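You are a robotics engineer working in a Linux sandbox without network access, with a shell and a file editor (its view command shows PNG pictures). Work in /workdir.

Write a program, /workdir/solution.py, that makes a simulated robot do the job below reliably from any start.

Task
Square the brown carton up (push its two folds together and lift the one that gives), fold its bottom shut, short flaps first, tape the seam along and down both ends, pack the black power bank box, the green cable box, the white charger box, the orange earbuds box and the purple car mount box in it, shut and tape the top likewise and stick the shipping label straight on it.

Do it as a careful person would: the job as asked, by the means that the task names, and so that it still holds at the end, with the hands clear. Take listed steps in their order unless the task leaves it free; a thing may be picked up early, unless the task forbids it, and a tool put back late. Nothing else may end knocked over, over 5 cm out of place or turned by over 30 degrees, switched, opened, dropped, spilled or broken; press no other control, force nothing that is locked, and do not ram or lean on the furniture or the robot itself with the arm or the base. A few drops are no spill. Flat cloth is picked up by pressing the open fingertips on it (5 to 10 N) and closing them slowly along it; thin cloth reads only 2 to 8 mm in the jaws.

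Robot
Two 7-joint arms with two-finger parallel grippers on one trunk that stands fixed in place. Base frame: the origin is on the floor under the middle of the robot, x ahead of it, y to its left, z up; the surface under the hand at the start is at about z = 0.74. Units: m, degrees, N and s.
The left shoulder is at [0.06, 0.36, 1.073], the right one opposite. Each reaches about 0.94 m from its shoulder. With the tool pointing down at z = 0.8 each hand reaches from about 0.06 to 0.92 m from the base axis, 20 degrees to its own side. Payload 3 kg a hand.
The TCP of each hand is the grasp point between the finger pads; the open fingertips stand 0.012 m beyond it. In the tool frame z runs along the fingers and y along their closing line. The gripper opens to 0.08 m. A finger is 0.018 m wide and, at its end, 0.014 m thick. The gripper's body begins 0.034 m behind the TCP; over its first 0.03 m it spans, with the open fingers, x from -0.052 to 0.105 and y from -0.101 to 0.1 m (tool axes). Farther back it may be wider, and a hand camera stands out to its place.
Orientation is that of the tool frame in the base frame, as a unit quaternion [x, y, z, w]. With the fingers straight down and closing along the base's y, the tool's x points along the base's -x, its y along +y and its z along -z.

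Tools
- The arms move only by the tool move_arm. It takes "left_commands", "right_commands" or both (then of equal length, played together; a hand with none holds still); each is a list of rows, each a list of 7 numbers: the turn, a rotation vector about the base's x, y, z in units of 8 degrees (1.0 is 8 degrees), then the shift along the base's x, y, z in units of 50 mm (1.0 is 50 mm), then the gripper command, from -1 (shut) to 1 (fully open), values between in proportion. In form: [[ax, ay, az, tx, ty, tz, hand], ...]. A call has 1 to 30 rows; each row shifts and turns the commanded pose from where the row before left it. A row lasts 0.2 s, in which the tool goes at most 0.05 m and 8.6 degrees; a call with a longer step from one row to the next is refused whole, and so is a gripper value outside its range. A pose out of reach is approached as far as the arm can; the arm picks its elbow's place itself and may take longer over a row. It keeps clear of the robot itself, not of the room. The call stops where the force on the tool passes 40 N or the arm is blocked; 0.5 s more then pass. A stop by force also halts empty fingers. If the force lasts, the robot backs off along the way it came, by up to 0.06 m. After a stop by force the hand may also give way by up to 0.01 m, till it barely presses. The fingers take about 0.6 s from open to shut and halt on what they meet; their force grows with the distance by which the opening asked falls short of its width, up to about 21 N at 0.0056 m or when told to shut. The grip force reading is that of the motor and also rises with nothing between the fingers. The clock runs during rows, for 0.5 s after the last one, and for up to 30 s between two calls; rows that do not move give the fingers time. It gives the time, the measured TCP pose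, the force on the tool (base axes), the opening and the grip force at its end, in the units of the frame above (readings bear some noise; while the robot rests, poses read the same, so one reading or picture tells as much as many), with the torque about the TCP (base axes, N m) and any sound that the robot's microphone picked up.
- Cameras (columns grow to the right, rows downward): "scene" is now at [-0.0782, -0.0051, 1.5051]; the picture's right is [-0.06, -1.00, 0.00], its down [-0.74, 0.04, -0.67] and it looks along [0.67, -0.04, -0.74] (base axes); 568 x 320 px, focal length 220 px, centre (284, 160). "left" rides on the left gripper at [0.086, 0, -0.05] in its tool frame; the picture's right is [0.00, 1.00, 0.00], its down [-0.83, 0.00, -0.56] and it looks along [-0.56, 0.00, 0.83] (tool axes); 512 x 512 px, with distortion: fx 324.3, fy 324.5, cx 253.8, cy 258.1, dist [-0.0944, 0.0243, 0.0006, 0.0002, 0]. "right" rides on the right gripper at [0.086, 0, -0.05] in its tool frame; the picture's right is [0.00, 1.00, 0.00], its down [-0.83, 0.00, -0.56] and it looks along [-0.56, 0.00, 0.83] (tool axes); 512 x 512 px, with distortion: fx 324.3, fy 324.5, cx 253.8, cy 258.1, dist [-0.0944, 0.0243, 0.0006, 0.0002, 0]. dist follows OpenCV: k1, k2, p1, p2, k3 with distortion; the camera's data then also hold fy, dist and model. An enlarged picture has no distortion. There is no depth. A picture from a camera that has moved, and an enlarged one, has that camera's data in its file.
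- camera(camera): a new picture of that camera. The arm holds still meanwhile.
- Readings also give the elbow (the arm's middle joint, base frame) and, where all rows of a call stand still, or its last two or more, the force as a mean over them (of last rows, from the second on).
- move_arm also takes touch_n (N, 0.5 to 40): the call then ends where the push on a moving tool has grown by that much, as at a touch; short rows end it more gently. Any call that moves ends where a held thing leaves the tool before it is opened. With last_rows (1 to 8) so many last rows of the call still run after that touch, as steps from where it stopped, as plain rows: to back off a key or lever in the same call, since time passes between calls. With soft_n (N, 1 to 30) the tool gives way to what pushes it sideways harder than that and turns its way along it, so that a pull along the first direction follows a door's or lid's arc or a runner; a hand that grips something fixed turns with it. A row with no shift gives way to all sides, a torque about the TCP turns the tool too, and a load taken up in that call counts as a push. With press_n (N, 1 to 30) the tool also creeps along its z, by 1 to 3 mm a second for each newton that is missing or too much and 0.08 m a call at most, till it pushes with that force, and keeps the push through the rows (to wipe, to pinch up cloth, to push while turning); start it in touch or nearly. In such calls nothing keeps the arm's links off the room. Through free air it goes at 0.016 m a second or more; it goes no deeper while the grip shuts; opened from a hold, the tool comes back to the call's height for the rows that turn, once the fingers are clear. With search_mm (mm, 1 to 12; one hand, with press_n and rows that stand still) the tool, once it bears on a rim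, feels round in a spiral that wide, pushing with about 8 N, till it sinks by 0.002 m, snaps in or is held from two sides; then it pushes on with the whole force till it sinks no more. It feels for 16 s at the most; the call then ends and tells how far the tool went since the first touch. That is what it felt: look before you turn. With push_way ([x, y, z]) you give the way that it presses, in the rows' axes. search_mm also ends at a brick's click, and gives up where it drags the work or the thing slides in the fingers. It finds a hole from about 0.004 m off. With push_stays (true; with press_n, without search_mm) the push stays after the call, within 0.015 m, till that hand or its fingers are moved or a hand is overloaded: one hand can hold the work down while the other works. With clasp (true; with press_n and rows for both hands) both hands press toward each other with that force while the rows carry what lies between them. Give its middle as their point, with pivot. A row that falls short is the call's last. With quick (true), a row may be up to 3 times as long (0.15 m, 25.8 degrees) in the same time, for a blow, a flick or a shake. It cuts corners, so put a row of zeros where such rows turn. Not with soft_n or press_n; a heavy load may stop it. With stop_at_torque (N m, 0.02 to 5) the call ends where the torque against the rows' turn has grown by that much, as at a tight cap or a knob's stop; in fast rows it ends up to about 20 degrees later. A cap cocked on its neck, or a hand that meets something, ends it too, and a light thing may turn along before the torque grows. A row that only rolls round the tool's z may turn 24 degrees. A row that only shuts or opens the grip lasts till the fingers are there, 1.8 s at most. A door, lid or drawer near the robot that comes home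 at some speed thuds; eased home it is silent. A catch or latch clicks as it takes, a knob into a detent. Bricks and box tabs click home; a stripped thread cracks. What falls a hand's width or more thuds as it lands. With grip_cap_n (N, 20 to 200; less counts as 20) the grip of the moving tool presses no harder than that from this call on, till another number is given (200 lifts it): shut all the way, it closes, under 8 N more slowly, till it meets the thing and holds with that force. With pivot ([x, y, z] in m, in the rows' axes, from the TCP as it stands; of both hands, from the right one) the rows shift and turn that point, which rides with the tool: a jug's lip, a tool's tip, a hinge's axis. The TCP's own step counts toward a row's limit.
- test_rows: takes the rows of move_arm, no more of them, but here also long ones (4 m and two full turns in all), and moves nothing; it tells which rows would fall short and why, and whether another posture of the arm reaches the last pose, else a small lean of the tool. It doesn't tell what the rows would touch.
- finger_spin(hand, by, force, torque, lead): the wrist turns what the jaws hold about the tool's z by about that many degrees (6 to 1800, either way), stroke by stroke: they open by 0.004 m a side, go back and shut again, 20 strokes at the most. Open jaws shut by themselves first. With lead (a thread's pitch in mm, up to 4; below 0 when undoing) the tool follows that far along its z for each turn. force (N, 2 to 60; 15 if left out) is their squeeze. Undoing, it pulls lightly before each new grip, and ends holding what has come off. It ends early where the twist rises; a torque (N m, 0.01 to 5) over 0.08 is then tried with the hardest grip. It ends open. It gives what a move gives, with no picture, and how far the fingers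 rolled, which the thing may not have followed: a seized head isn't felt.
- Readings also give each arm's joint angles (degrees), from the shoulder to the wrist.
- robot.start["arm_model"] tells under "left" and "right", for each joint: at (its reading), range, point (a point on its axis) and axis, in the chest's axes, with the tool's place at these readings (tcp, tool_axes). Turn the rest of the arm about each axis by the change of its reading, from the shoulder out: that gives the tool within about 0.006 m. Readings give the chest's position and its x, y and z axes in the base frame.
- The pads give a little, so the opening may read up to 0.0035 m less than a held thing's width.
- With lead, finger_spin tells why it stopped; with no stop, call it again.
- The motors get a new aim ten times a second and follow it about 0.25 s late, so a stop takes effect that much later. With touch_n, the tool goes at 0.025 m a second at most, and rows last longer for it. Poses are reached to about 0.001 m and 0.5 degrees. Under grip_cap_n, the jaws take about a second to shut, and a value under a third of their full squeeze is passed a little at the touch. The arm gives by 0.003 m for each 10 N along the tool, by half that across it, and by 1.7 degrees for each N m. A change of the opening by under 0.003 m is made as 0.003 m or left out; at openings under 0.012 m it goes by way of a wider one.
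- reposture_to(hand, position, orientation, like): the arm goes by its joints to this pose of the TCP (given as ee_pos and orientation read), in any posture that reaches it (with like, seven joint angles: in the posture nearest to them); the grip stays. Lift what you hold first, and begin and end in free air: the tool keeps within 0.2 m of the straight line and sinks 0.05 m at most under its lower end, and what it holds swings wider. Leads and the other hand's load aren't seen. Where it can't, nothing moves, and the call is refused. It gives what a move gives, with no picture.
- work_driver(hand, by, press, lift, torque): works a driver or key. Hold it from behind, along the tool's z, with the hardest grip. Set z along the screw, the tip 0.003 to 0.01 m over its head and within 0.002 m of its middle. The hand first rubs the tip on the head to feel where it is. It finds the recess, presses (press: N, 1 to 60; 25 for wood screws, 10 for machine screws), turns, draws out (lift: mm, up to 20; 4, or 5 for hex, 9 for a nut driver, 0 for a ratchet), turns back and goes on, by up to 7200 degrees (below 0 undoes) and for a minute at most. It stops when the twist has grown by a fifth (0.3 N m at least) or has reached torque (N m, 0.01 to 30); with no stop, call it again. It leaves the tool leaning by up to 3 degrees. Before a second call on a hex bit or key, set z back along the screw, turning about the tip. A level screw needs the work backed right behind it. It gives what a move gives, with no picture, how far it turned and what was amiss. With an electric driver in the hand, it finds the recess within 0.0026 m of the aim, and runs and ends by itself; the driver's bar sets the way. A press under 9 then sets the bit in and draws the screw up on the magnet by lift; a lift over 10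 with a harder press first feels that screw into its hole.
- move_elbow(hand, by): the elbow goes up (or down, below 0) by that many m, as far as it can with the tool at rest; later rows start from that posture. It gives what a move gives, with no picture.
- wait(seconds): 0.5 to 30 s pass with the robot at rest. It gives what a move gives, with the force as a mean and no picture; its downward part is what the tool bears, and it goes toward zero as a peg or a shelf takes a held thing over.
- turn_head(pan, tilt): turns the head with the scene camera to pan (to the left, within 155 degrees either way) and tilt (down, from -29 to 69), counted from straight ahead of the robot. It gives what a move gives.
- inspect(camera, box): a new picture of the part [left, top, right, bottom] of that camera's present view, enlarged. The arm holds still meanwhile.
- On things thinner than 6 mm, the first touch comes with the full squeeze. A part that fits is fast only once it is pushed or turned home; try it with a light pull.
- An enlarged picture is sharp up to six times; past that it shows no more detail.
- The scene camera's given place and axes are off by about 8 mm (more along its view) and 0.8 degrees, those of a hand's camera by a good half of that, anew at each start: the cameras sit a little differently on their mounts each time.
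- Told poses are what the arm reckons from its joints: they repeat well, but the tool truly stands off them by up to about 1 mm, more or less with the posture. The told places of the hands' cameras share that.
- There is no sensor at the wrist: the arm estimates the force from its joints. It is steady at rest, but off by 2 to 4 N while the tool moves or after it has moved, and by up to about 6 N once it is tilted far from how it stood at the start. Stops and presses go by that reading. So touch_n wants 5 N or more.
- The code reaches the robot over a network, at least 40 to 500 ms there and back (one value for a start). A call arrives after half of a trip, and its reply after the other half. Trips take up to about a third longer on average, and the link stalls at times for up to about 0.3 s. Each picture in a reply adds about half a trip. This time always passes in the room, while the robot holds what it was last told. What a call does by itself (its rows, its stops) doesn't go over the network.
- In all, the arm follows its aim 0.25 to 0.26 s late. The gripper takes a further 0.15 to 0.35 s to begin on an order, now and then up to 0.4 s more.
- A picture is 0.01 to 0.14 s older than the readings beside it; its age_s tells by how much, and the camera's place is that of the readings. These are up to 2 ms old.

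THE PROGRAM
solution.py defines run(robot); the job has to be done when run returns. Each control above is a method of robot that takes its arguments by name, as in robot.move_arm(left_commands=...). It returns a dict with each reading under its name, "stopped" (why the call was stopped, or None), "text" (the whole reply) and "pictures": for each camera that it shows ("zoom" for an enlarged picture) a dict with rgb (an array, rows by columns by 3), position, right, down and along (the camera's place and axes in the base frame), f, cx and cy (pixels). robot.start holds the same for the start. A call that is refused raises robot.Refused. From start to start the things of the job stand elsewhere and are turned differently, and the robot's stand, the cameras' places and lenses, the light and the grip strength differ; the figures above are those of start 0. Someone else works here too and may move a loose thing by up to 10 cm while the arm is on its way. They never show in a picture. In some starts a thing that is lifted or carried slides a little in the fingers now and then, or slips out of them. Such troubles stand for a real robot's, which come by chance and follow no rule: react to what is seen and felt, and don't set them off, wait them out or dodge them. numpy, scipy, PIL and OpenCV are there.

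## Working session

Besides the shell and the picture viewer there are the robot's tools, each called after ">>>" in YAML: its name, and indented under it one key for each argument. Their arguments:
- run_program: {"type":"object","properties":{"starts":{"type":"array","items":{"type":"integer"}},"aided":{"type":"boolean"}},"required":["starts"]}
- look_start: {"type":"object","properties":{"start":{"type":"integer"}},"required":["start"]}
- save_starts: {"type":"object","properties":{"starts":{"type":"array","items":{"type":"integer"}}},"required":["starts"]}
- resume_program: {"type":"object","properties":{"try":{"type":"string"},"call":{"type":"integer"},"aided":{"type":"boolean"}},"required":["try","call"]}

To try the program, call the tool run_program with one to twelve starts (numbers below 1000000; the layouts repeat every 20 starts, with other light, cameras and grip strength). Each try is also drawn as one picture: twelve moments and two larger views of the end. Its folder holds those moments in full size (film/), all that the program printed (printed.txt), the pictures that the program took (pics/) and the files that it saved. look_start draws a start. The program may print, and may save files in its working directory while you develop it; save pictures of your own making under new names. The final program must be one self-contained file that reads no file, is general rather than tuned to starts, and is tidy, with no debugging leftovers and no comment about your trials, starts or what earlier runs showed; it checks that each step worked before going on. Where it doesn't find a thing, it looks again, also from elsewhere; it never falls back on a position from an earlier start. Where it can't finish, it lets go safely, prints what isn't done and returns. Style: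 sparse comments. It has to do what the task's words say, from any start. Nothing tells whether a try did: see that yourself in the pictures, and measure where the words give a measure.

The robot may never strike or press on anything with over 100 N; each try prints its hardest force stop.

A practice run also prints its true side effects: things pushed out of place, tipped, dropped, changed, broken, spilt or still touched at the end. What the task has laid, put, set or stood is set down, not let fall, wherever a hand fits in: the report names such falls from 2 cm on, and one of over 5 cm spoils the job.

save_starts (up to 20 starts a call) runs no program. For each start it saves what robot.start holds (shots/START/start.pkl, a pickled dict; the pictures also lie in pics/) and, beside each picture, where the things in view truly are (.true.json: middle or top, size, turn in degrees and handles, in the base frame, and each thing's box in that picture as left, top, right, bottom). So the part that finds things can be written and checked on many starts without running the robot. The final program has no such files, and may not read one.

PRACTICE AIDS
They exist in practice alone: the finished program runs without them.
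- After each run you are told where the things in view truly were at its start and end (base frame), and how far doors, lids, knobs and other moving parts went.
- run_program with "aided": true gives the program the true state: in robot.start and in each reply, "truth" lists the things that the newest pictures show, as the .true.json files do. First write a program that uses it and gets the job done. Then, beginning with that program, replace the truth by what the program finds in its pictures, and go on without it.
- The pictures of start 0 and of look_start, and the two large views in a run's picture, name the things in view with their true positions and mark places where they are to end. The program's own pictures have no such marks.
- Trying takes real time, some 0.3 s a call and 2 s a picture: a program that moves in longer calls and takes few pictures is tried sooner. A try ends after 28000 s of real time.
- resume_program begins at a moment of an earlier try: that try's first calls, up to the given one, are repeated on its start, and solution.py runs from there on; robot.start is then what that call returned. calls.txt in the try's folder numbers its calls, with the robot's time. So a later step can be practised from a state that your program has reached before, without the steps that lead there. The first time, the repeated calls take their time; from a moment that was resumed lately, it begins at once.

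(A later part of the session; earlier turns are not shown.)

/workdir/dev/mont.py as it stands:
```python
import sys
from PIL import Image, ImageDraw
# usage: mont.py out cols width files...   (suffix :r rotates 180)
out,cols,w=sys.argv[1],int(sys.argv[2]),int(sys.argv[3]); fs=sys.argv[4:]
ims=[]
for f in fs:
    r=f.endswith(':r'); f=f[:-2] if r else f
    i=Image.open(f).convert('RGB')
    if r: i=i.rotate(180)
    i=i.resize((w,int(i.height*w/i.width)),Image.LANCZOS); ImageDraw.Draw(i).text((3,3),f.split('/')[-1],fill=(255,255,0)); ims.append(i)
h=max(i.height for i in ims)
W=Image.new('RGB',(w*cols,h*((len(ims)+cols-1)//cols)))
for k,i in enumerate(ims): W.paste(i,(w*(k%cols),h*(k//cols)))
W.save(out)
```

View /workdir/tmp/m.png

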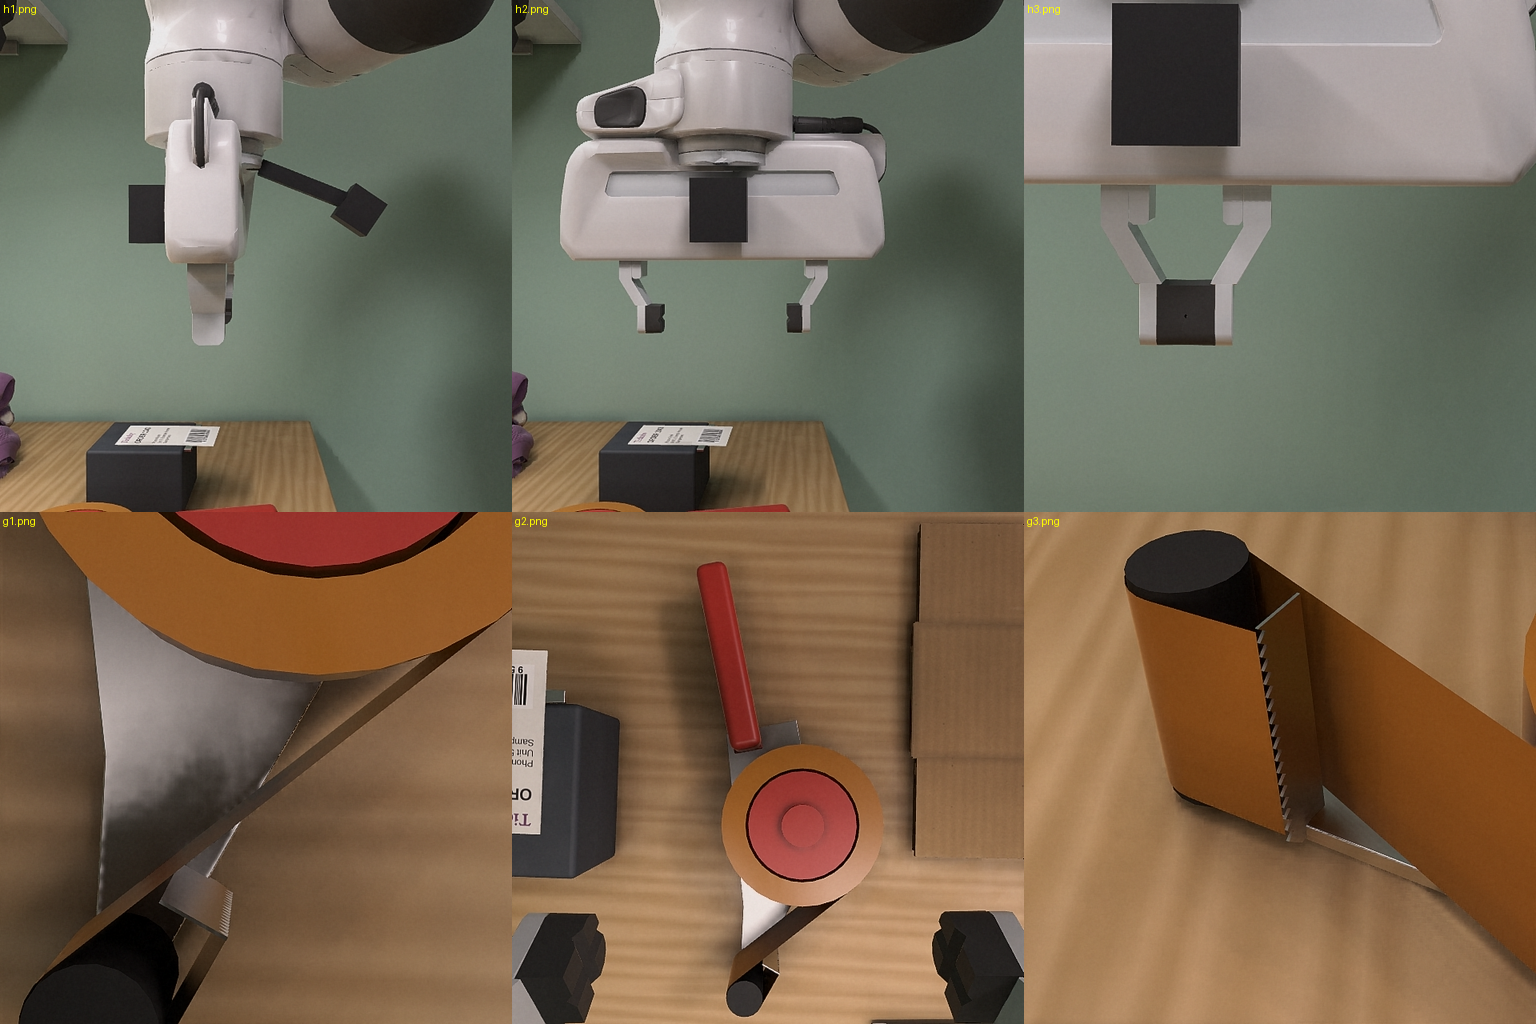

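```bash
cd /workdir; cat > dev/vis0.py <<'E'
import numpy as np, cv2
from PIL import Image, ImageDraw
def project(p,X):
    X=np.asarray(X,float); d=X-p['position']
    z=d@p['along']; x=d@p['right']/z; y=d@p['down']/z
    if p.get('dist') is not None:
        k1,k2,p1,p2,k3=p['dist']; r2=x*x+y*y; s=1+k1*r2+k2*r2**2+k3*r2**3
        x,y=x*s+2*p1*x*y+p2*(r2+2*x*x), y*s+p1*(r2+2*y*y)+2*p2*x*y
    return np.stack([p['cx']+p['f']*x,p['cy']+p.get('fy',p['f'])*y],-1)
def ortho(p,o,eu,ev,ur,vr,res,grid=0.01):
    u=np.arange(ur[0],ur[1],res); v=np.arange(vr[1],vr[0],-res)
    U,V=np.meshgrid(u,v); X=np.array(o)+U[...,None]*np.array(eu)+V[...,None]*np.array(ev)
    q=(project(p,X)-0.5).astype(np.float32)
    im=cv2.remap(p['rgb'],q[...,0],q[...,1],cv2.INTER_CUBIC)
    im=Image.fromarray(im); d=ImageDraw.Draw(im,'RGBA')
    if grid:
        for k in range(int(np.ceil(ur[0]/grid)),int(ur[1]/grid)+1):
            x=(k*grid-ur[0])/res; d.line([x,0,x,im.height],fill=(0,255,255,130 if k%5==0 else 50)); 
            if k%2==0: d.text((x+1,0),str(int(round(k*grid*1000))),fill=(255,255,0))
        for k in range(int(np.ceil(vr[0]/grid)),int(vr[1]/grid)+1):
            y=(vr[1]-k*grid)/res; d.line([0,y,im.width,y],fill=(0,255,255,130 if k%5==0 else 50)); 
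            if k%2==0: d.text((0,y),str(int(round(k*grid*1000))),fill=(255,255,0))
    return im
E
cat > tmp/a.py <<'E'
import sys,pickle; sys.path.insert(0,'/workdir/dev')
from vis0 import *
P=pickle.load(open('/workdir/runs/005_start0/P.pkl','rb'))
a=np.radians(11); eu=[np.cos(a),np.sin(a),0]; ev=[-np.sin(a),np.cos(a),0]
A=ortho(P['g2'],[0.6,-0.319,0.793],eu,ev,[-.17,.17],[-.08,.08],0.00025)
B=ortho(P['g1'],[0.6,-0.319,0.793],eu,ev,[.09,.17],[-.07,0.0],0.00015)
p,(t,q)=P['h1']; C=ortho(p,t,q.apply([1,0,0]),q.apply([0,0,-1]),[-.08,.12],[-.02,.16],0.00045)
p,(t,q)=P['h2']; E=ortho(p,t,q.apply([0,1,0]),q.apply([0,0,-1]),[-.12,.12],[-.02,.16],0.00045)
W=Image.new('RGB',(1520,1110)); W.paste(A,(0,0)); W.paste(B,(0,640)); W.paste(C,(535,640)); W.paste(E,(985,640)); W.save('/workdir/tmp/m.png')
E
python3 tmp/a.py
```

```text
(no output)
```

View /workdir/tmp/m.png

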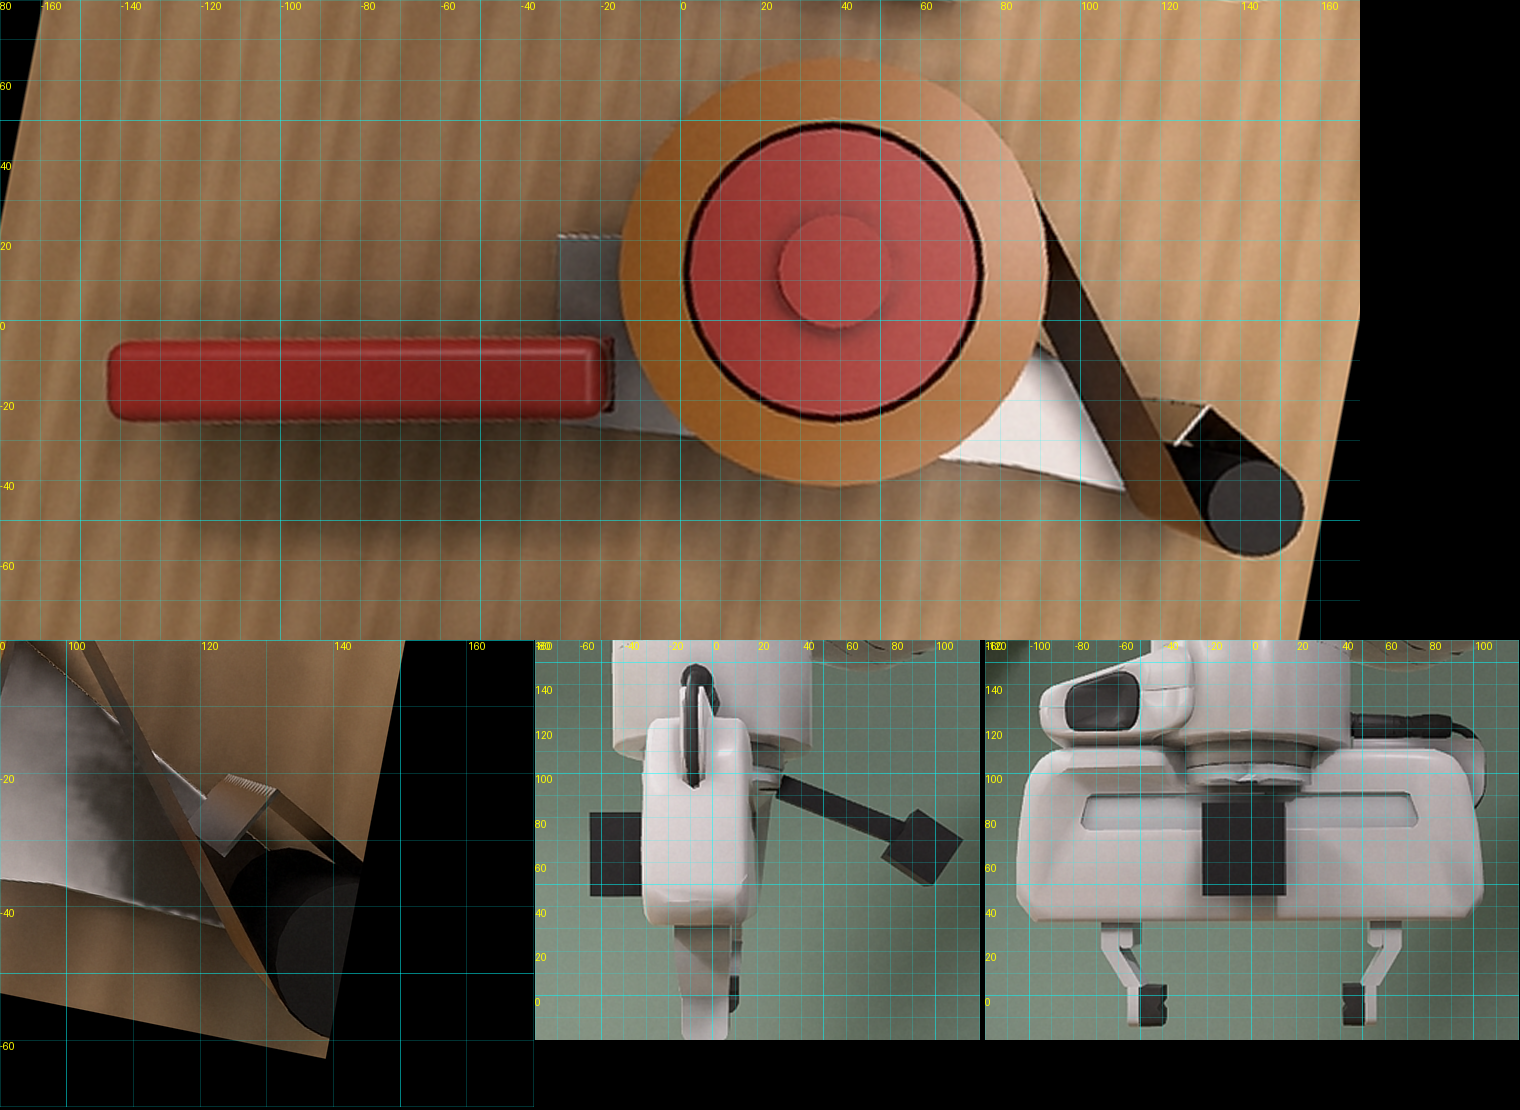

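```bash
cd /workdir
cat > dev/core.py <<'E'
import pickle, time
import numpy as np
from scipy.spatial.transform import Rotation
from PIL import Image

TABLE = 0.74
HANDS = ('left', 'right')
X, Y, Z = np.eye(3)

def unit(v):
    v = np.asarray(v, float)
    return v / np.linalg.norm(v)

def turn(axis, degrees):
    return Rotation.from_rotvec(unit(axis) * np.radians(degrees)).as_matrix()

def rotvec(R):
    return Rotation.from_matrix(R).as_rotvec(degrees=True)

def pose(p=(0, 0, 0), R=np.eye(3)):
    T = np.eye(4)
    T[:3, :3], T[:3, 3] = R, p
    return T

def aim(z, x):
    """Tool axes with the fingers along z and the camera's side toward x."""
    z = unit(z)
    x = unit(np.asarray(x, float) - z * np.dot(x, z))
    return np.column_stack([x, np.cross(z, x), z])

def at(T, p):
    return np.asarray(p, float) @ T[:3, :3].T + T[:3, 3]

def shifted(T, d):
    return pose(T[:3, 3] + d, T[:3, :3])

def about(point, axis, degrees):
    R = turn(axis, degrees)
    return pose(point - R @ point, R)

inv = np.linalg.inv
DOWN = aim(-Z, -X)

class Rig:
    def __init__(self, robot):
        self.robot, self.now = robot, robot.start
        self.cmd = {h: self.tcp(h) for h in HANDS}
        self.opening = {h: 0.08 for h in HANDS}
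        self.calls = 0
        self.truth = {}
        self.verbose = True
        self.note(robot.start)

    def note(self, r):
        for t in r.get('truth') or []:
            self.truth[t['name']] = dict(t, call=self.calls)

    def call(self, name, **kw):
        r = getattr(self.robot, name)(**kw)
        self.calls += 1
        if 'left_ee_pos' in r:
            self.now = r
        self.note(r)
        return r

    def tcp(self, h):
        return pose(self.now[h + '_ee_pos'], Rotation.from_quat(self.now[h + '_orientation']).as_matrix())

    def force(self, h):
        return np.array(self.now[h + '_contact_force'])

    def gap(self, h):
        return self.now[h + '_finger_gap']

    def move(self, left=None, right=None, speed=0.22, spin=38, grip=None, rest=0, tag='', **opts):
        ways = {h: (w if isinstance(w, list) else [w]) for h, w in zip(HANDS, (left, right)) if w is not None}
        self.opening.update(grip or {})
        for h in grip or {}:
            ways.setdefault(h, [self.cmd[h]])
        count = max(map(len, ways.values()))
        rows, ends = {h: [] for h in ways}, {h: [] for h in ways}
        last = {h: self.cmd[h] for h in ways}
        for i in range(count):
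            goal = {h: w[min(i, len(w) - 1)] for h, w in ways.items()}
            step = {h: (goal[h][:3, 3] - last[h][:3, 3], rotvec(goal[h][:3, :3] @ last[h][:3, :3].T)) for h in ways}
            n = max(int(np.ceil(max(np.linalg.norm(d) / speed, np.linalg.norm(w) / spin, 0.01) / 0.2 - 1e-6)) for d, w in step.values())
            for h, (d, w) in step.items():
                rows[h] += [[*(w / n / 8), *(d / n / 0.05), self.opening[h] / 0.04 - 1]] * n
            last = goal
        for h in ways:
            rows[h] += [[0.0] * 6 + [self.opening[h] / 0.04 - 1]] * rest
        total = len(next(iter(rows.values())))
        for k in range(0, total, 30):
            r = self.call('move_arm', **{h + '_commands': [[float(v) for v in row] for row in rows[h][k:k + 30]] for h in ways}, **opts)
            if r['stopped']:
                break
        for h in ways:
            self.cmd[h] = self.tcp(h) if r['stopped'] or 'press_n' in opts else last[h]
        if self.verbose:
            o = f"#{self.calls} t{r['time']:.0f} {tag}"
            for h in ways:
                T = self.tcp(h)
                e = np.round((T[:3, 3] - last[h][:3, 3]) * 1000).astype(int)
                o += f" | {h[0]} {np.round(T[:3, 3], 3).tolist()} e{e.tolist()} {np.linalg.norm(rotvec(T[:3, :3] @ last[h][:3, :3].T)):.0f}d F{self.force(h).tolist()} g{self.gap(h) * 1000:.1f}/{self.now[h + '_grasp_force']:.0f}"
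            extra = {k: v for k, v in r.items() if not k.startswith(('left_', 'right_', 'chest', 'head', 'left joints', 'right joints')) and k not in ('time', 'text', 'pictures', 'truth') and v}
            print(o, extra or '')
        return r['stopped']

    def grip(self, rest=0, **openings):
        return self.move(grip=openings, rest=rest)

    def sync(self):
        self.call('wait', seconds=0.5)
        self.cmd = {h: self.tcp(h) for h in HANDS}

    def joints(self):
        print('   joints', *[np.round(self.now[h + '_joint angles']).astype(int).tolist() for h in HANDS])

    def shot(self, cam, name=None, box=None):
        r = self.call('camera', camera=cam) if box is None else self.call('inspect', camera=cam, box=[int(b) for b in box])
        p = list(r['pictures'].values())[0]
        if name:
            Image.fromarray(p['rgb']).save(name + '.png')
        return p

    def lookpose(self, cam, target, down):
        cam = np.array(cam, float); a = unit(np.array(target) - cam)
        dn = unit(np.array(down, float) - a * (np.dot(down, a))); r = np.cross(dn, a)
        R = np.array([r, dn, a]).T @ np.array([[0, 1, 0], [-.827, 0, -.562], [-.562, 0, .827]])
        R = Rotation.from_matrix(R).as_matrix()
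        return pose(cam - R @ [0.086, 0, -0.05], R)

    def peek(self, name, centre, half=0.25):
        from vis0 import project
        cam = self.robot.start['pictures'].get('scene') if not hasattr(self, 'scene') else self.scene
        self.scene = {k: v for k, v in cam.items() if k != 'rgb'}
        c = project(cam, centre); s = half * cam['f'] / np.linalg.norm(centre - cam['position'])
        return self.shot('scene', name, [max(0, c[0] - s), max(0, c[1] - s), min(568, c[0] + s), min(320, c[1] + s)])

    def carton(self):
        o = ''
        for n, t in self.truth.items():
            if n.startswith('brown') and t['call'] == self.calls:
                s = ''.join(w[0] for w in n.split()[2:]) if 'back' not in n else 'B' + ''.join(w[0] for w in n.split()[3:])
                o += f" {s}={t['now']:.0f}" if 'now' in t else f" [{s} {t.get('centre', t.get('top'))} y{t.get('yaw')} t{t.get('tilt')}]"
        print('   carton', o)

    def save(self, name):
        pickle.dump({k: v for k, v in self.__dict__.items() if k != 'robot'}, open(f'ck_{name}.pkl', 'wb'))
        print(f'== checkpoint {name} call {self.calls}')

    def load(self, run, name):
        self.__dict__.update(pickle.load(open(f'/workdir/runs/{run}/ck_{name}.pkl', 'rb')))
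E
cat > solution.py <<'E'
import sys; sys.path.insert(0,'/workdir/dev')
from core import *
def run(robot):
    b=Rig(robot); b.verbose=False
    b.move(pose([0.42,0.42,1.2],DOWN),pose([0.42,-0.42,1.2],DOWN))
    b.call('turn_head',pan=0,tilt=48)
    P={}
    P['scene']=b.shot('scene')
    P['zoom']=b.shot('scene',box=[134,90,434,240])
    P['left']=b.shot('left'); P['right']=b.shot('right')
    pickle.dump((P,b.truth),open('P.pkl','wb'))
E
```

```text
(no output)
```

>>> run_program:
  starts: [17]
  aided: true

```text
start 17: the program ran to its end; ended at 5 s after 6 calls; force stops 0; side effects: none; picture: runs/006_start17/film.png
truly, at the start (base frame, m): brown carton middle [0.401, 0.025, 0.742], turned -65.0 degrees; black power bank box middle [0.397, 0.256, 0.762], turned -94.0 degrees; brown carton inside top [0.361, 0.006, 0.818], turned -65.0 degrees; green cable box middle [0.485, 0.363, 0.76], turned -94.0 degrees; white charger box middle [0.515, 0.252, 0.765], turned -92.0 degrees; orange earbuds box middle [0.6, 0.359, 0.763], turned -92.0 degrees; purple car mount box middle [0.612, 0.249, 0.765], turned -90.0 degrees; shipping label middle [0.479, -0.507, 0.815], turned -83.0 degrees; leaflet middle [0.79, -0.035, 0.873], turned -90.0 degrees; picking mat middle [0.498, 0.307, 0.744], turned -92.0 degrees; brown carton back top flap middle [0.545, -0.073, 0.751], turned to 0.0 degrees (shut 90.0, open 0.0); brown carton left top flap middle [0.463, 0.093, 0.748], turned to 0.0 degrees (shut 90.0, open 0.0); brown carton back wall middle [0.465, -0.111, 0.751], turned to 178.0 degrees (shut 90.0, open 0.0); red tape gun middle [0.499, -0.308, 0.769], turned 12.0 degrees; brown carton front top flap middle [0.481, 0.063,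 0.742], turned to 0.0 degrees (shut 90.0, open 0.0); brown carton left wall middle [0.386, 0.057, 0.748], turned to 2.0 degrees (shut 90.0, open 0.0)
truly, at the end (base frame, m): brown carton middle [0.401, 0.025, 0.742], turned -65.0 degrees; black power bank box middle [0.397, 0.256, 0.762], turned -94.0 degrees; brown carton inside top [0.361, 0.006, 0.818], turned -65.0 degrees; green cable box middle [0.485, 0.363, 0.76], turned -94.0 degrees; white charger box middle [0.515, 0.252, 0.765], turned -92.0 degrees; orange earbuds box middle [0.6, 0.359, 0.763], turned -92.0 degrees; purple car mount box middle [0.612, 0.249, 0.765], turned -90.0 degrees; shipping label middle [0.479, -0.507, 0.815], turned -83.0 degrees; label feeder middle [0.505, -0.504, 0.777], turned -83.0 degrees
truly, parts that move: brown carton back top flap turns from 90 (shut) to 0 (open) degrees: 0 at the start, 0 to 0 on the way, 0 at the end; brown carton left top flap turns from 90 (shut) to 0 (open) degrees: 0 at the start, 0 to 0 on the way, 0 at the end; brown carton back wall turns from 90 (shut) to 0 (open) degrees: 178 at the start, 178 to 178 on the way, 178 at the end; brown carton front top flap turns from 90 (shut) to 0 (open) degrees: 0 at the start, 0 to 0 on the way, 0 at the end; brown carton left wall turns from 90 (shut) to 0 (open) degrees: 2 at the start, 2 to 2 on the way, 2 at the end
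```

```bash
cd /workdir; cat > tmp/a.py <<'E'
import sys,pickle; sys.path.insert(0,'/workdir/dev')
from vis0 import *
W=Image.new('RGB',(400*4,260*5))
for s in range(20):
    p=pickle.load(open(f'/workdir/shots/{s}/start.pkl','rb'))['pictures']['scene']
    im=ortho(p,[0,0,0.745],[0,-1,0],[1,0,0],[-.6,.6],[.2,.98],0.003,grid=0.1); ImageDraw.Draw(im).text((30,20),str(s),fill=(255,0,0),font_size=20)
    W.paste(im,(400*(s%4),260*(s//4)))
W.save('/workdir/tmp/m.png')
E
python3 tmp/a.py
```

```text
(no output)
```

View /workdir/tmp/m.png

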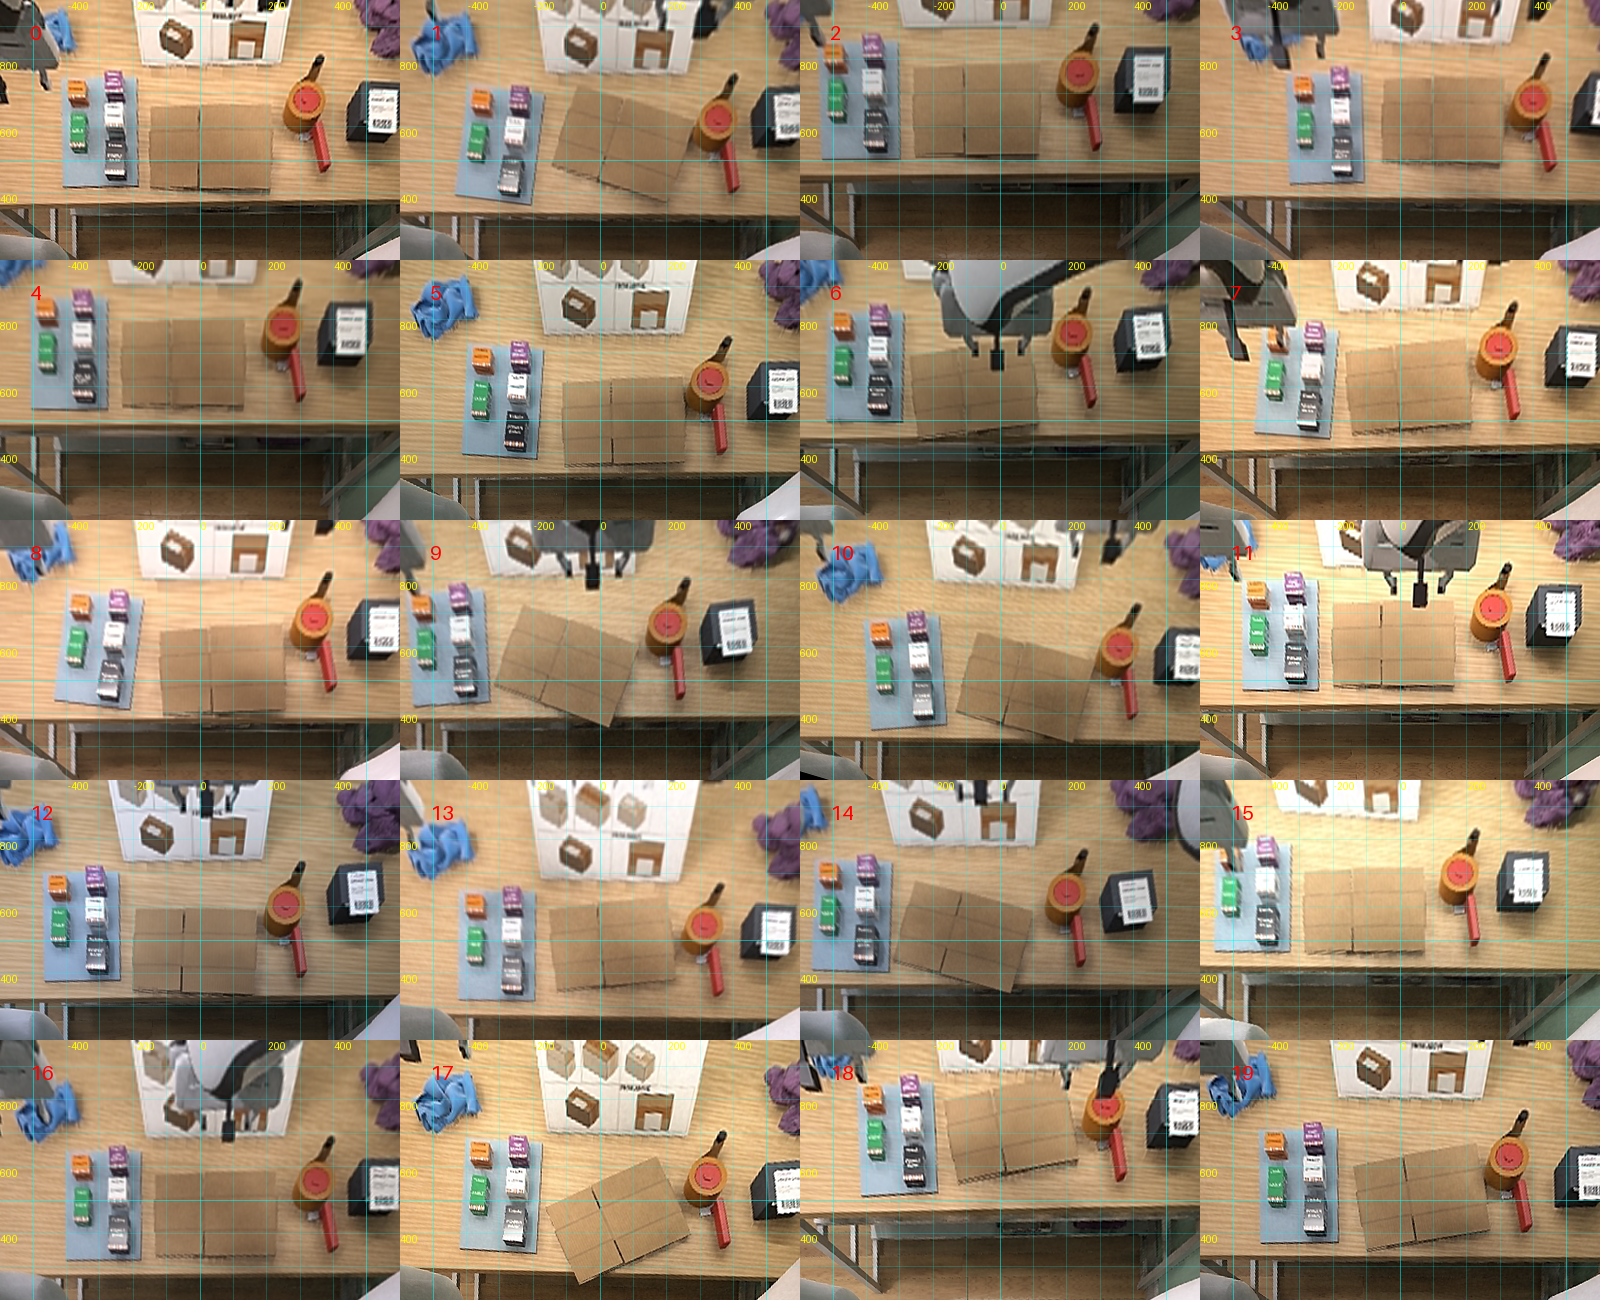

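```bash
cd /workdir; cat > solution.py <<'E'
import sys; sys.path.insert(0,'/workdir/dev')
from core import *
def run(robot):
    b=Rig(robot)
    t=b.truth['brown carton']
    C=pose([t['centre'][0],t['centre'][1],TABLE],turn(Z,t['yaw']+90))
    L=lambda y,z,tilt=0: C@pose([0,y,z+0.012],turn(X,-tilt)@aim(-Z,Y))
    R=lambda y,z,tilt=0: C@pose([0,y,z+0.012],turn(X,tilt)@aim(-Z,-Y))
    b.move(L(0.13,0.12),R(-0.28,0.12),grip=dict(left=0.04,right=0.04)); b.joints()
    b.move(L(0.128,0.002),R(-0.278,0.002,-4),speed=0.1,rest=2)
    b.peek('a0',C[:3,3],0.35)
    b.move(L(0.119,0.002),speed=0.02)
    b.move(None,R(-0.26,0.002,-4),speed=0.02,touch_n=6)
    y0=at(inv(C),b.tcp('right')[:3,3])[1]; print('y0',y0)
    b.save('sq0')
    for th in [5,10,20,30,45]:
        a=np.radians(th)
        b.move(None,R(y0+0.152*(1-np.cos(a))+0.001,0.002+0.15*(np.sin(a)-0.035)-0.0001*th,-4),speed=0.05,rest=2)
        if th in(10,45): b.peek(f'a{th}',C[:3,3],0.35); b.carton()
    b.save('sq45')
    b.move(None,shifted(b.cmd['right'],[0,-0.06,0]),speed=0.05,rest=2)
    b.peek('b',C[:3,3],0.35); b.carton()
E
```

```text
(no output)
```

>>> run_program:
  starts: [0]
  aided: true

```text
start 0: the program ran to its end; ended at 20 s after 14 calls; force stops 0; side effects: none; picture: runs/007_start0/film.png
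truly, at the start (base frame, m): brown carton middle [0.542, 0.046, 0.742], turned -91.0 degrees; black power bank box middle [0.491, 0.25, 0.762], turned -92.0 degrees; brown carton inside top [0.497, 0.046, 0.818], turned -91.0 degrees; green cable box middle [0.576, 0.361, 0.76], turned -92.0 degrees; white charger box middle [0.609, 0.251, 0.765], turned -90.0 degrees; orange earbuds box middle [0.691, 0.361, 0.763], turned -90.0 degrees; purple car mount box middle [0.706, 0.251, 0.765], turned -88.0 degrees; shipping label middle [0.578, -0.502, 0.815], turned -92.0 degrees; picking mat middle [0.591, 0.306, 0.744], turned -90.0 degrees; brown carton back wall middle [0.538, -0.104, 0.751], turned to 178.0 degrees (shut 90.0, open 0.0); brown carton back bottom flap middle [0.45, -0.103, 0.751], turned to 0.0 degrees (shut 90.0, open 0.0); brown carton back top flap middle [0.627, -0.106, 0.751], turned to 0.0 degrees (shut 90.0, open 0.0); brown carton left bottom flap middle [0.457, 0.082, 0.748], turned to 0.0 degrees (shut 90.0, open 0.0); brown carton front bottom flap middle [0.453, 0.047, 0.742], turned to 0.0 degrees (shut 90.0, open 0.0); brown carton left wall middle [0.542, 0.081, 0.748], turned to 2.0 degrees (shut 90.0, open 0.0); brown carton front top flap middle [0.63, 0.044, 0.742], turned to 0.0 degrees (shut 90.0, open 0.0)
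truly, at the end (base frame, m): brown carton middle [0.541, 0.046, 0.742], turned -91.0 degrees; black power bank box middle [0.491, 0.25, 0.762], turned -92.0 degrees; brown carton inside top [0.496, 0.047, 0.818], turned -91.0 degrees; green cable box middle [0.576, 0.361, 0.76], turned -92.0 degrees; white charger box middle [0.609, 0.251, 0.765], turned -90.0 degrees; orange earbuds box middle [0.691, 0.361, 0.763], turned -90.0 degrees; purple car mount box middle [0.706, 0.251, 0.765], turned -88.0 degrees; shipping label middle [0.578, -0.502, 0.815], turned -92.0 degrees; brown carton left wall middle [0.542, 0.083, 0.758], turned to 9.6 degrees (shut 90.0, open 0.0); brown carton left top flap middle [0.627, 0.081, 0.758], turned to 0.0 degrees (shut 90.0, open 0.0); brown carton left bottom flap middle [0.457, 0.084, 0.758], turned to 0.0 degrees (shut 90.0, open 0.0); brown carton right wall middle [0.537, -0.138, 0.754], turned to 9.6 degrees (shut 90.0, open 0.0); red tape gun middle [0.6, -0.319, 0.769], turned 11.0 degrees; picking mat middle [0.591, 0.306, 0.744], turned -90.0 degrees; brown carton front top flap middle [0.63, 0.045, 0.742], turned to 0.0 degrees (shut 90.0, open 0.0); brown carton front bottom flap middle [0.452, 0.048, 0.742], turned to 0.0 degrees (shut 90.0, open 0.0)
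truly, parts that move: brown carton back wall turns from 90 (shut) to 0 (open) degrees: 178 at the start, 139.6 to 178 on the way, 170.4 at the end; brown carton back bottom flap turns from 90 (shut) to 0 (open) degrees: 0 at the start, 0 to 0 on the way, 0 at the end; brown carton back top flap turns from 90 (shut) to 0 (open) degrees: 0 at the start, 0 to 0 on the way, 0 at the end; brown carton left bottom flap turns from 90 (shut) to 0 (open) degrees: 0 at the start, 0 to 0 on the way, 0 at the end; brown carton front bottom flap turns from 90 (shut) to 0 (open) degrees: 0 at the start, 0 to 0 on the way, 0 at the end; brown carton left wall turns from 90 (shut) to 0 (open) degrees: 2 at the start, 2 to 40.4 on the way, 9.6 at the end; brown carton front top flap turns from 90 (shut) to 0 (open) degrees: 0 at the start, 0 to 0 on the way, 0 at the end; brown carton left top flap turns from 90 (shut) to 0 (open) degrees: 0 at the start, 0 to 0 on the way, 0 at the end
#1 t3  | l [0.544, 0.176, 0.873] e[0, 0, 1] 0d F[1.4, 0.2, 2.7] g40.0/0 | r [0.538, -0.234, 0.872] e[0, 0, 0] 0d F[-0.2, 0.1, 0.8] g40.0/0 
   joints [10, 14, 11, 134, -5, 32, -67] [13, 11, 2, 139, -1, 30, -74]
#2 t5  | l [0.544, 0.175, 0.754] e[0, 1, 0] 0d F[1.7, -1.5, 1.9] g40.0/0 | r [0.537, -0.232, 0.753] e[0, 0, -1] 0d F[-0.3, 0.7, -0.4] g40.0/0 
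#4 t7  | l [0.544, 0.166, 0.754] e[0, 1, 0] 0d F[1.6, 0.1, 1.2] g40.0/0 
#5 t9  | r [0.538, -0.22, 0.754] e[0, -6, 0] 0d F[0.1, -0.5, -0.6] g40.0/0 {'stopped': "stopped in row 5 (right hand): the force on the tool changed by as much as was asked; the commanded pose now lies on the row's line, as far along as the tool got", 'stopped in row 5 (right hand)': "the force on the tool changed by as much as was asked; the commanded pose now lies on the row's line, as far along as the tool got"}
y0 -0.2664327260966992
== checkpoint sq0 call 5
#6 t10  | r [0.537, -0.219, 0.761] e[-1, -1, 0] 0d F[0.2, -3.1, -1.1] g40.0/0 
#7 t11  | r [0.537, -0.218, 0.774] e[0, -1, 0] 0d F[0.1, -3.2, -1.3] g40.0/0 
   carton  [ [0.541, 0.049, 0.747] y-91.0 t3] [i [0.497, 0.054, 0.824] y-91.0 tNone] Bw=178 Btf=0 lbf=0 lw=2 ftf=0 ltf=0
#9 t13  | r [0.538, -0.214, 0.798] e[0, -3, -1] 1d F[-0.3, -9.9, 0.0] g40.0/0 
#10 t15  | r [0.538, -0.202, 0.821] e[0, -3, 0] 1d F[-0.5, -8.9, 0.1] g40.0/0 
#11 t17  | r [0.539, -0.18, 0.854] e[1, -5, 4] 1d F[-2.5, -14.3, 7.2] g40.0/0 
   carton  [ [0.541, 0.052, 0.742] y-91.0 t0] [i [0.497, 0.053, 0.818] y-91.0 tNone] Bw=140 Bbf=0 Btf=0 lbf=0 lw=40 ltf=0 rbf=-0
== checkpoint sq45 call 12
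#13 t19  | r [0.538, -0.235, 0.85] e[0, 0, 0] 0d F[-0.4, 0.0, -1.3] g40.0/0 
   carton  [ [0.541, 0.046, 0.742] y-91.0 t0] [i [0.496, 0.047, 0.818] y-91.0 tNone] Bw=170 lbf=0 fbf=0 lw=10 ftf=0 ltf=0
```

```bash
cd /workdir/runs/007_start0; python3 ../../dev/mont.py ../../tmp/m.png 4 400 a0.png a10.png a45.png b.png
```

```text
(no output)
```

View /workdir/tmp/m.png

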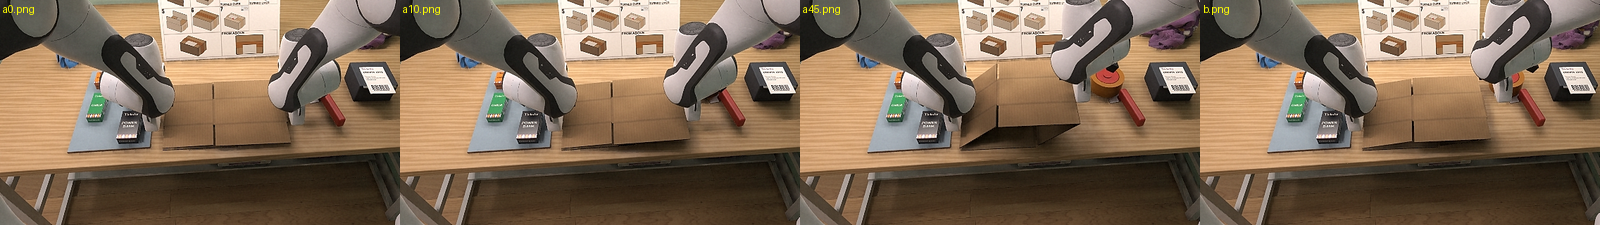

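```bash
cd /workdir/runs/007_start0; python3 ../../dev/mont.py ../../tmp/m.png 1 900 a45.png; ls film; python3 -c "
from PIL import Image
print(Image.open('a45.png').size, Image.open('film/00_0s.png').size)"; cat pics/*zoom.json | head -c 600
```

```text
00_0s.png
01_0s.png
02_5s.png
03_5s.png
04_5s.png
05_11s.png
06_11s.png
07_17s.png
08_17s.png
09_17s.png
10_20s.png
11_20s.png
(568, 320) (640, 400)
{"position": [-0.0782, -0.0051, 1.5051], "right": [-0.0596, -0.9982, 0.0], "down": [-0.7408, 0.0442, -0.6702], "along": [0.669, -0.0399, -0.7422], "f": 452.0, "cx": 325.0, "cy": 135.4, "age_s": 0.025}{"position": [-0.0782, -0.0051, 1.5051], "right": [-0.0596, -0.9982, 0.0], "down": [-0.7408, 0.0442, -0.6702], "along": [0.6691, -0.04, -0.7421], "f": 452.0, "cx": 325.0, "cy": 135.4, "age_s": 0.028}{"position": [-0.0785, -0.0052, 1.5051], "right": [-0.0596, -0.9982, 0.0], "down": [-0.7407, 0.0443, -0.6704], "along": [0.6692, -0.0399, -0.742], "f": 452.0, "cx": 325.0, "cy": 135.4, "age_s": 0.052}{
```

View /workdir/tmp/m.png

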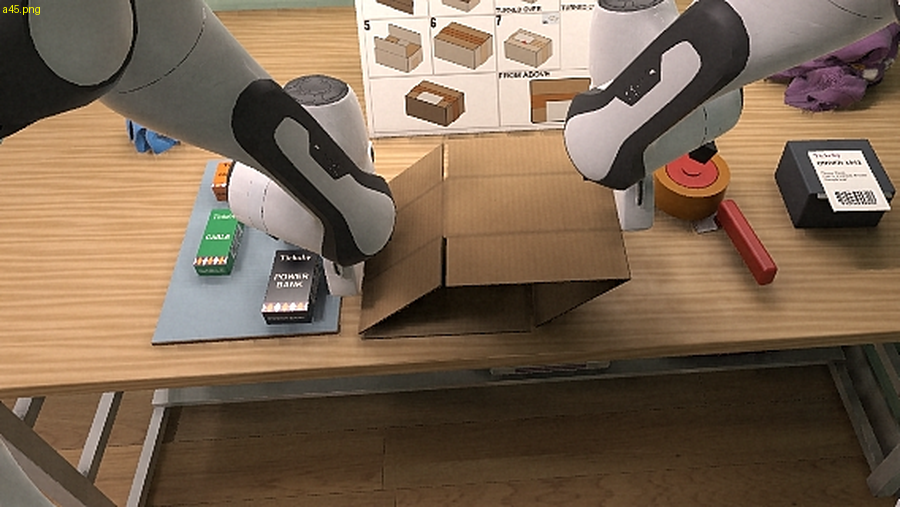

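```bash
cd /workdir; python3 - <<'E'
s=open('dev/core.py').read()
s=s.replace("""            extra = {k: v for k, v in r.items() if not k.startswith(('left_', 'right_', 'chest', 'head', 'left joints', 'right joints')) and k not in ('time', 'text', 'pictures', 'truth') and v}
            print(o, extra or '')""","""            extra = {k: str(v)[:110] for k, v in r.items() if not k.startswith(('left_', 'right_', 'chest', 'head', 'left joints', 'right joints', 'stopped in')) and k not in ('time', 'text', 'pictures', 'truth') and v}
            print(o, extra or '')""")
s=s.replace("[max(0, c[0] - s), max(0, c[1] - s), min(568, c[0] + s), min(320, c[1] + s)]","[max(0, c[0] - s * 1.775), max(0, c[1] - s), min(568, c[0] + s * 1.775), min(320, c[1] + s)]")
open('dev/core.py','w').write(s)
E
cat > solution.py <<'E'
import sys; sys.path.insert(0,'/workdir/dev')
from core import *
def run(robot):
    b=Rig(robot); b.load('007_start0','sq0')
    C=pose([0.542,0.046,TABLE],turn(Z,-1))
    sd,cd=lambda a:np.sin(np.radians(a)),lambda a:np.cos(np.radians(a))
    def hands(th,ps,fl=None):
        B=np.array([0,-0.108,0.0])
        Lf=B+0.218*np.array([0,cd(ps),sd(ps)])+[0,0,0.004]; Rf=B+0.149*np.array([0,-cd(th-ps),sd(th-ps)])+[0,0,0.003]
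        fl=max(0,th-ps-36) if fl is None else fl; fr=max(0,ps-33)
        return (C@pose(Lf,turn(X,-fl)@aim(-Z,Y))@pose([0.009,0,-0.009]), C@pose(Rf,turn(X,fr)@aim(-Z,-Y))@pose([0.009,0,-0.006]))
    def run_(ths,**k):
        H=[hands(t,max(0,(t-28)*50/94)) for t in ths]
        b.move([h[0] for h in H],[h[1] for h in H],speed=0.06,rest=2,tag=str(ths[-1]),**k)
    run_([4,8,12,16,20]); run_([25,30,35,40]); run_([45,50,55,60]); b.peek('a60',C[:3,3]+[0,0,.08],0.2); b.carton()
    run_([66,72,78,84,90]); b.peek('a90',C[:3,3]+[0,0,.08],0.2); b.carton()
    b.save('sq90')
    run_([98,106,114,122]); b.peek('a122',C[:3,3]+[0,0,.08],0.2); b.carton()
    b.save('sq122')
    for th,ps in [(110,45),(100,38),(92,30),(90,20)]:
        l,r=hands(th,ps); b.move(l,r,speed=0.06,rest=2,tag=str(th))
    b.peek('b',C[:3,3]+[0,0,.08],0.2); b.carton()
    b.move(shifted(l,[0,0.05,0.01]),shifted(r,[0,-0.05,0]),speed=0.03,rest=2)
    b.peek('c',C[:3,3]+[0,0,.08],0.2); b.carton()
    b.save('sqd')
E
```

```text
(no output)
```

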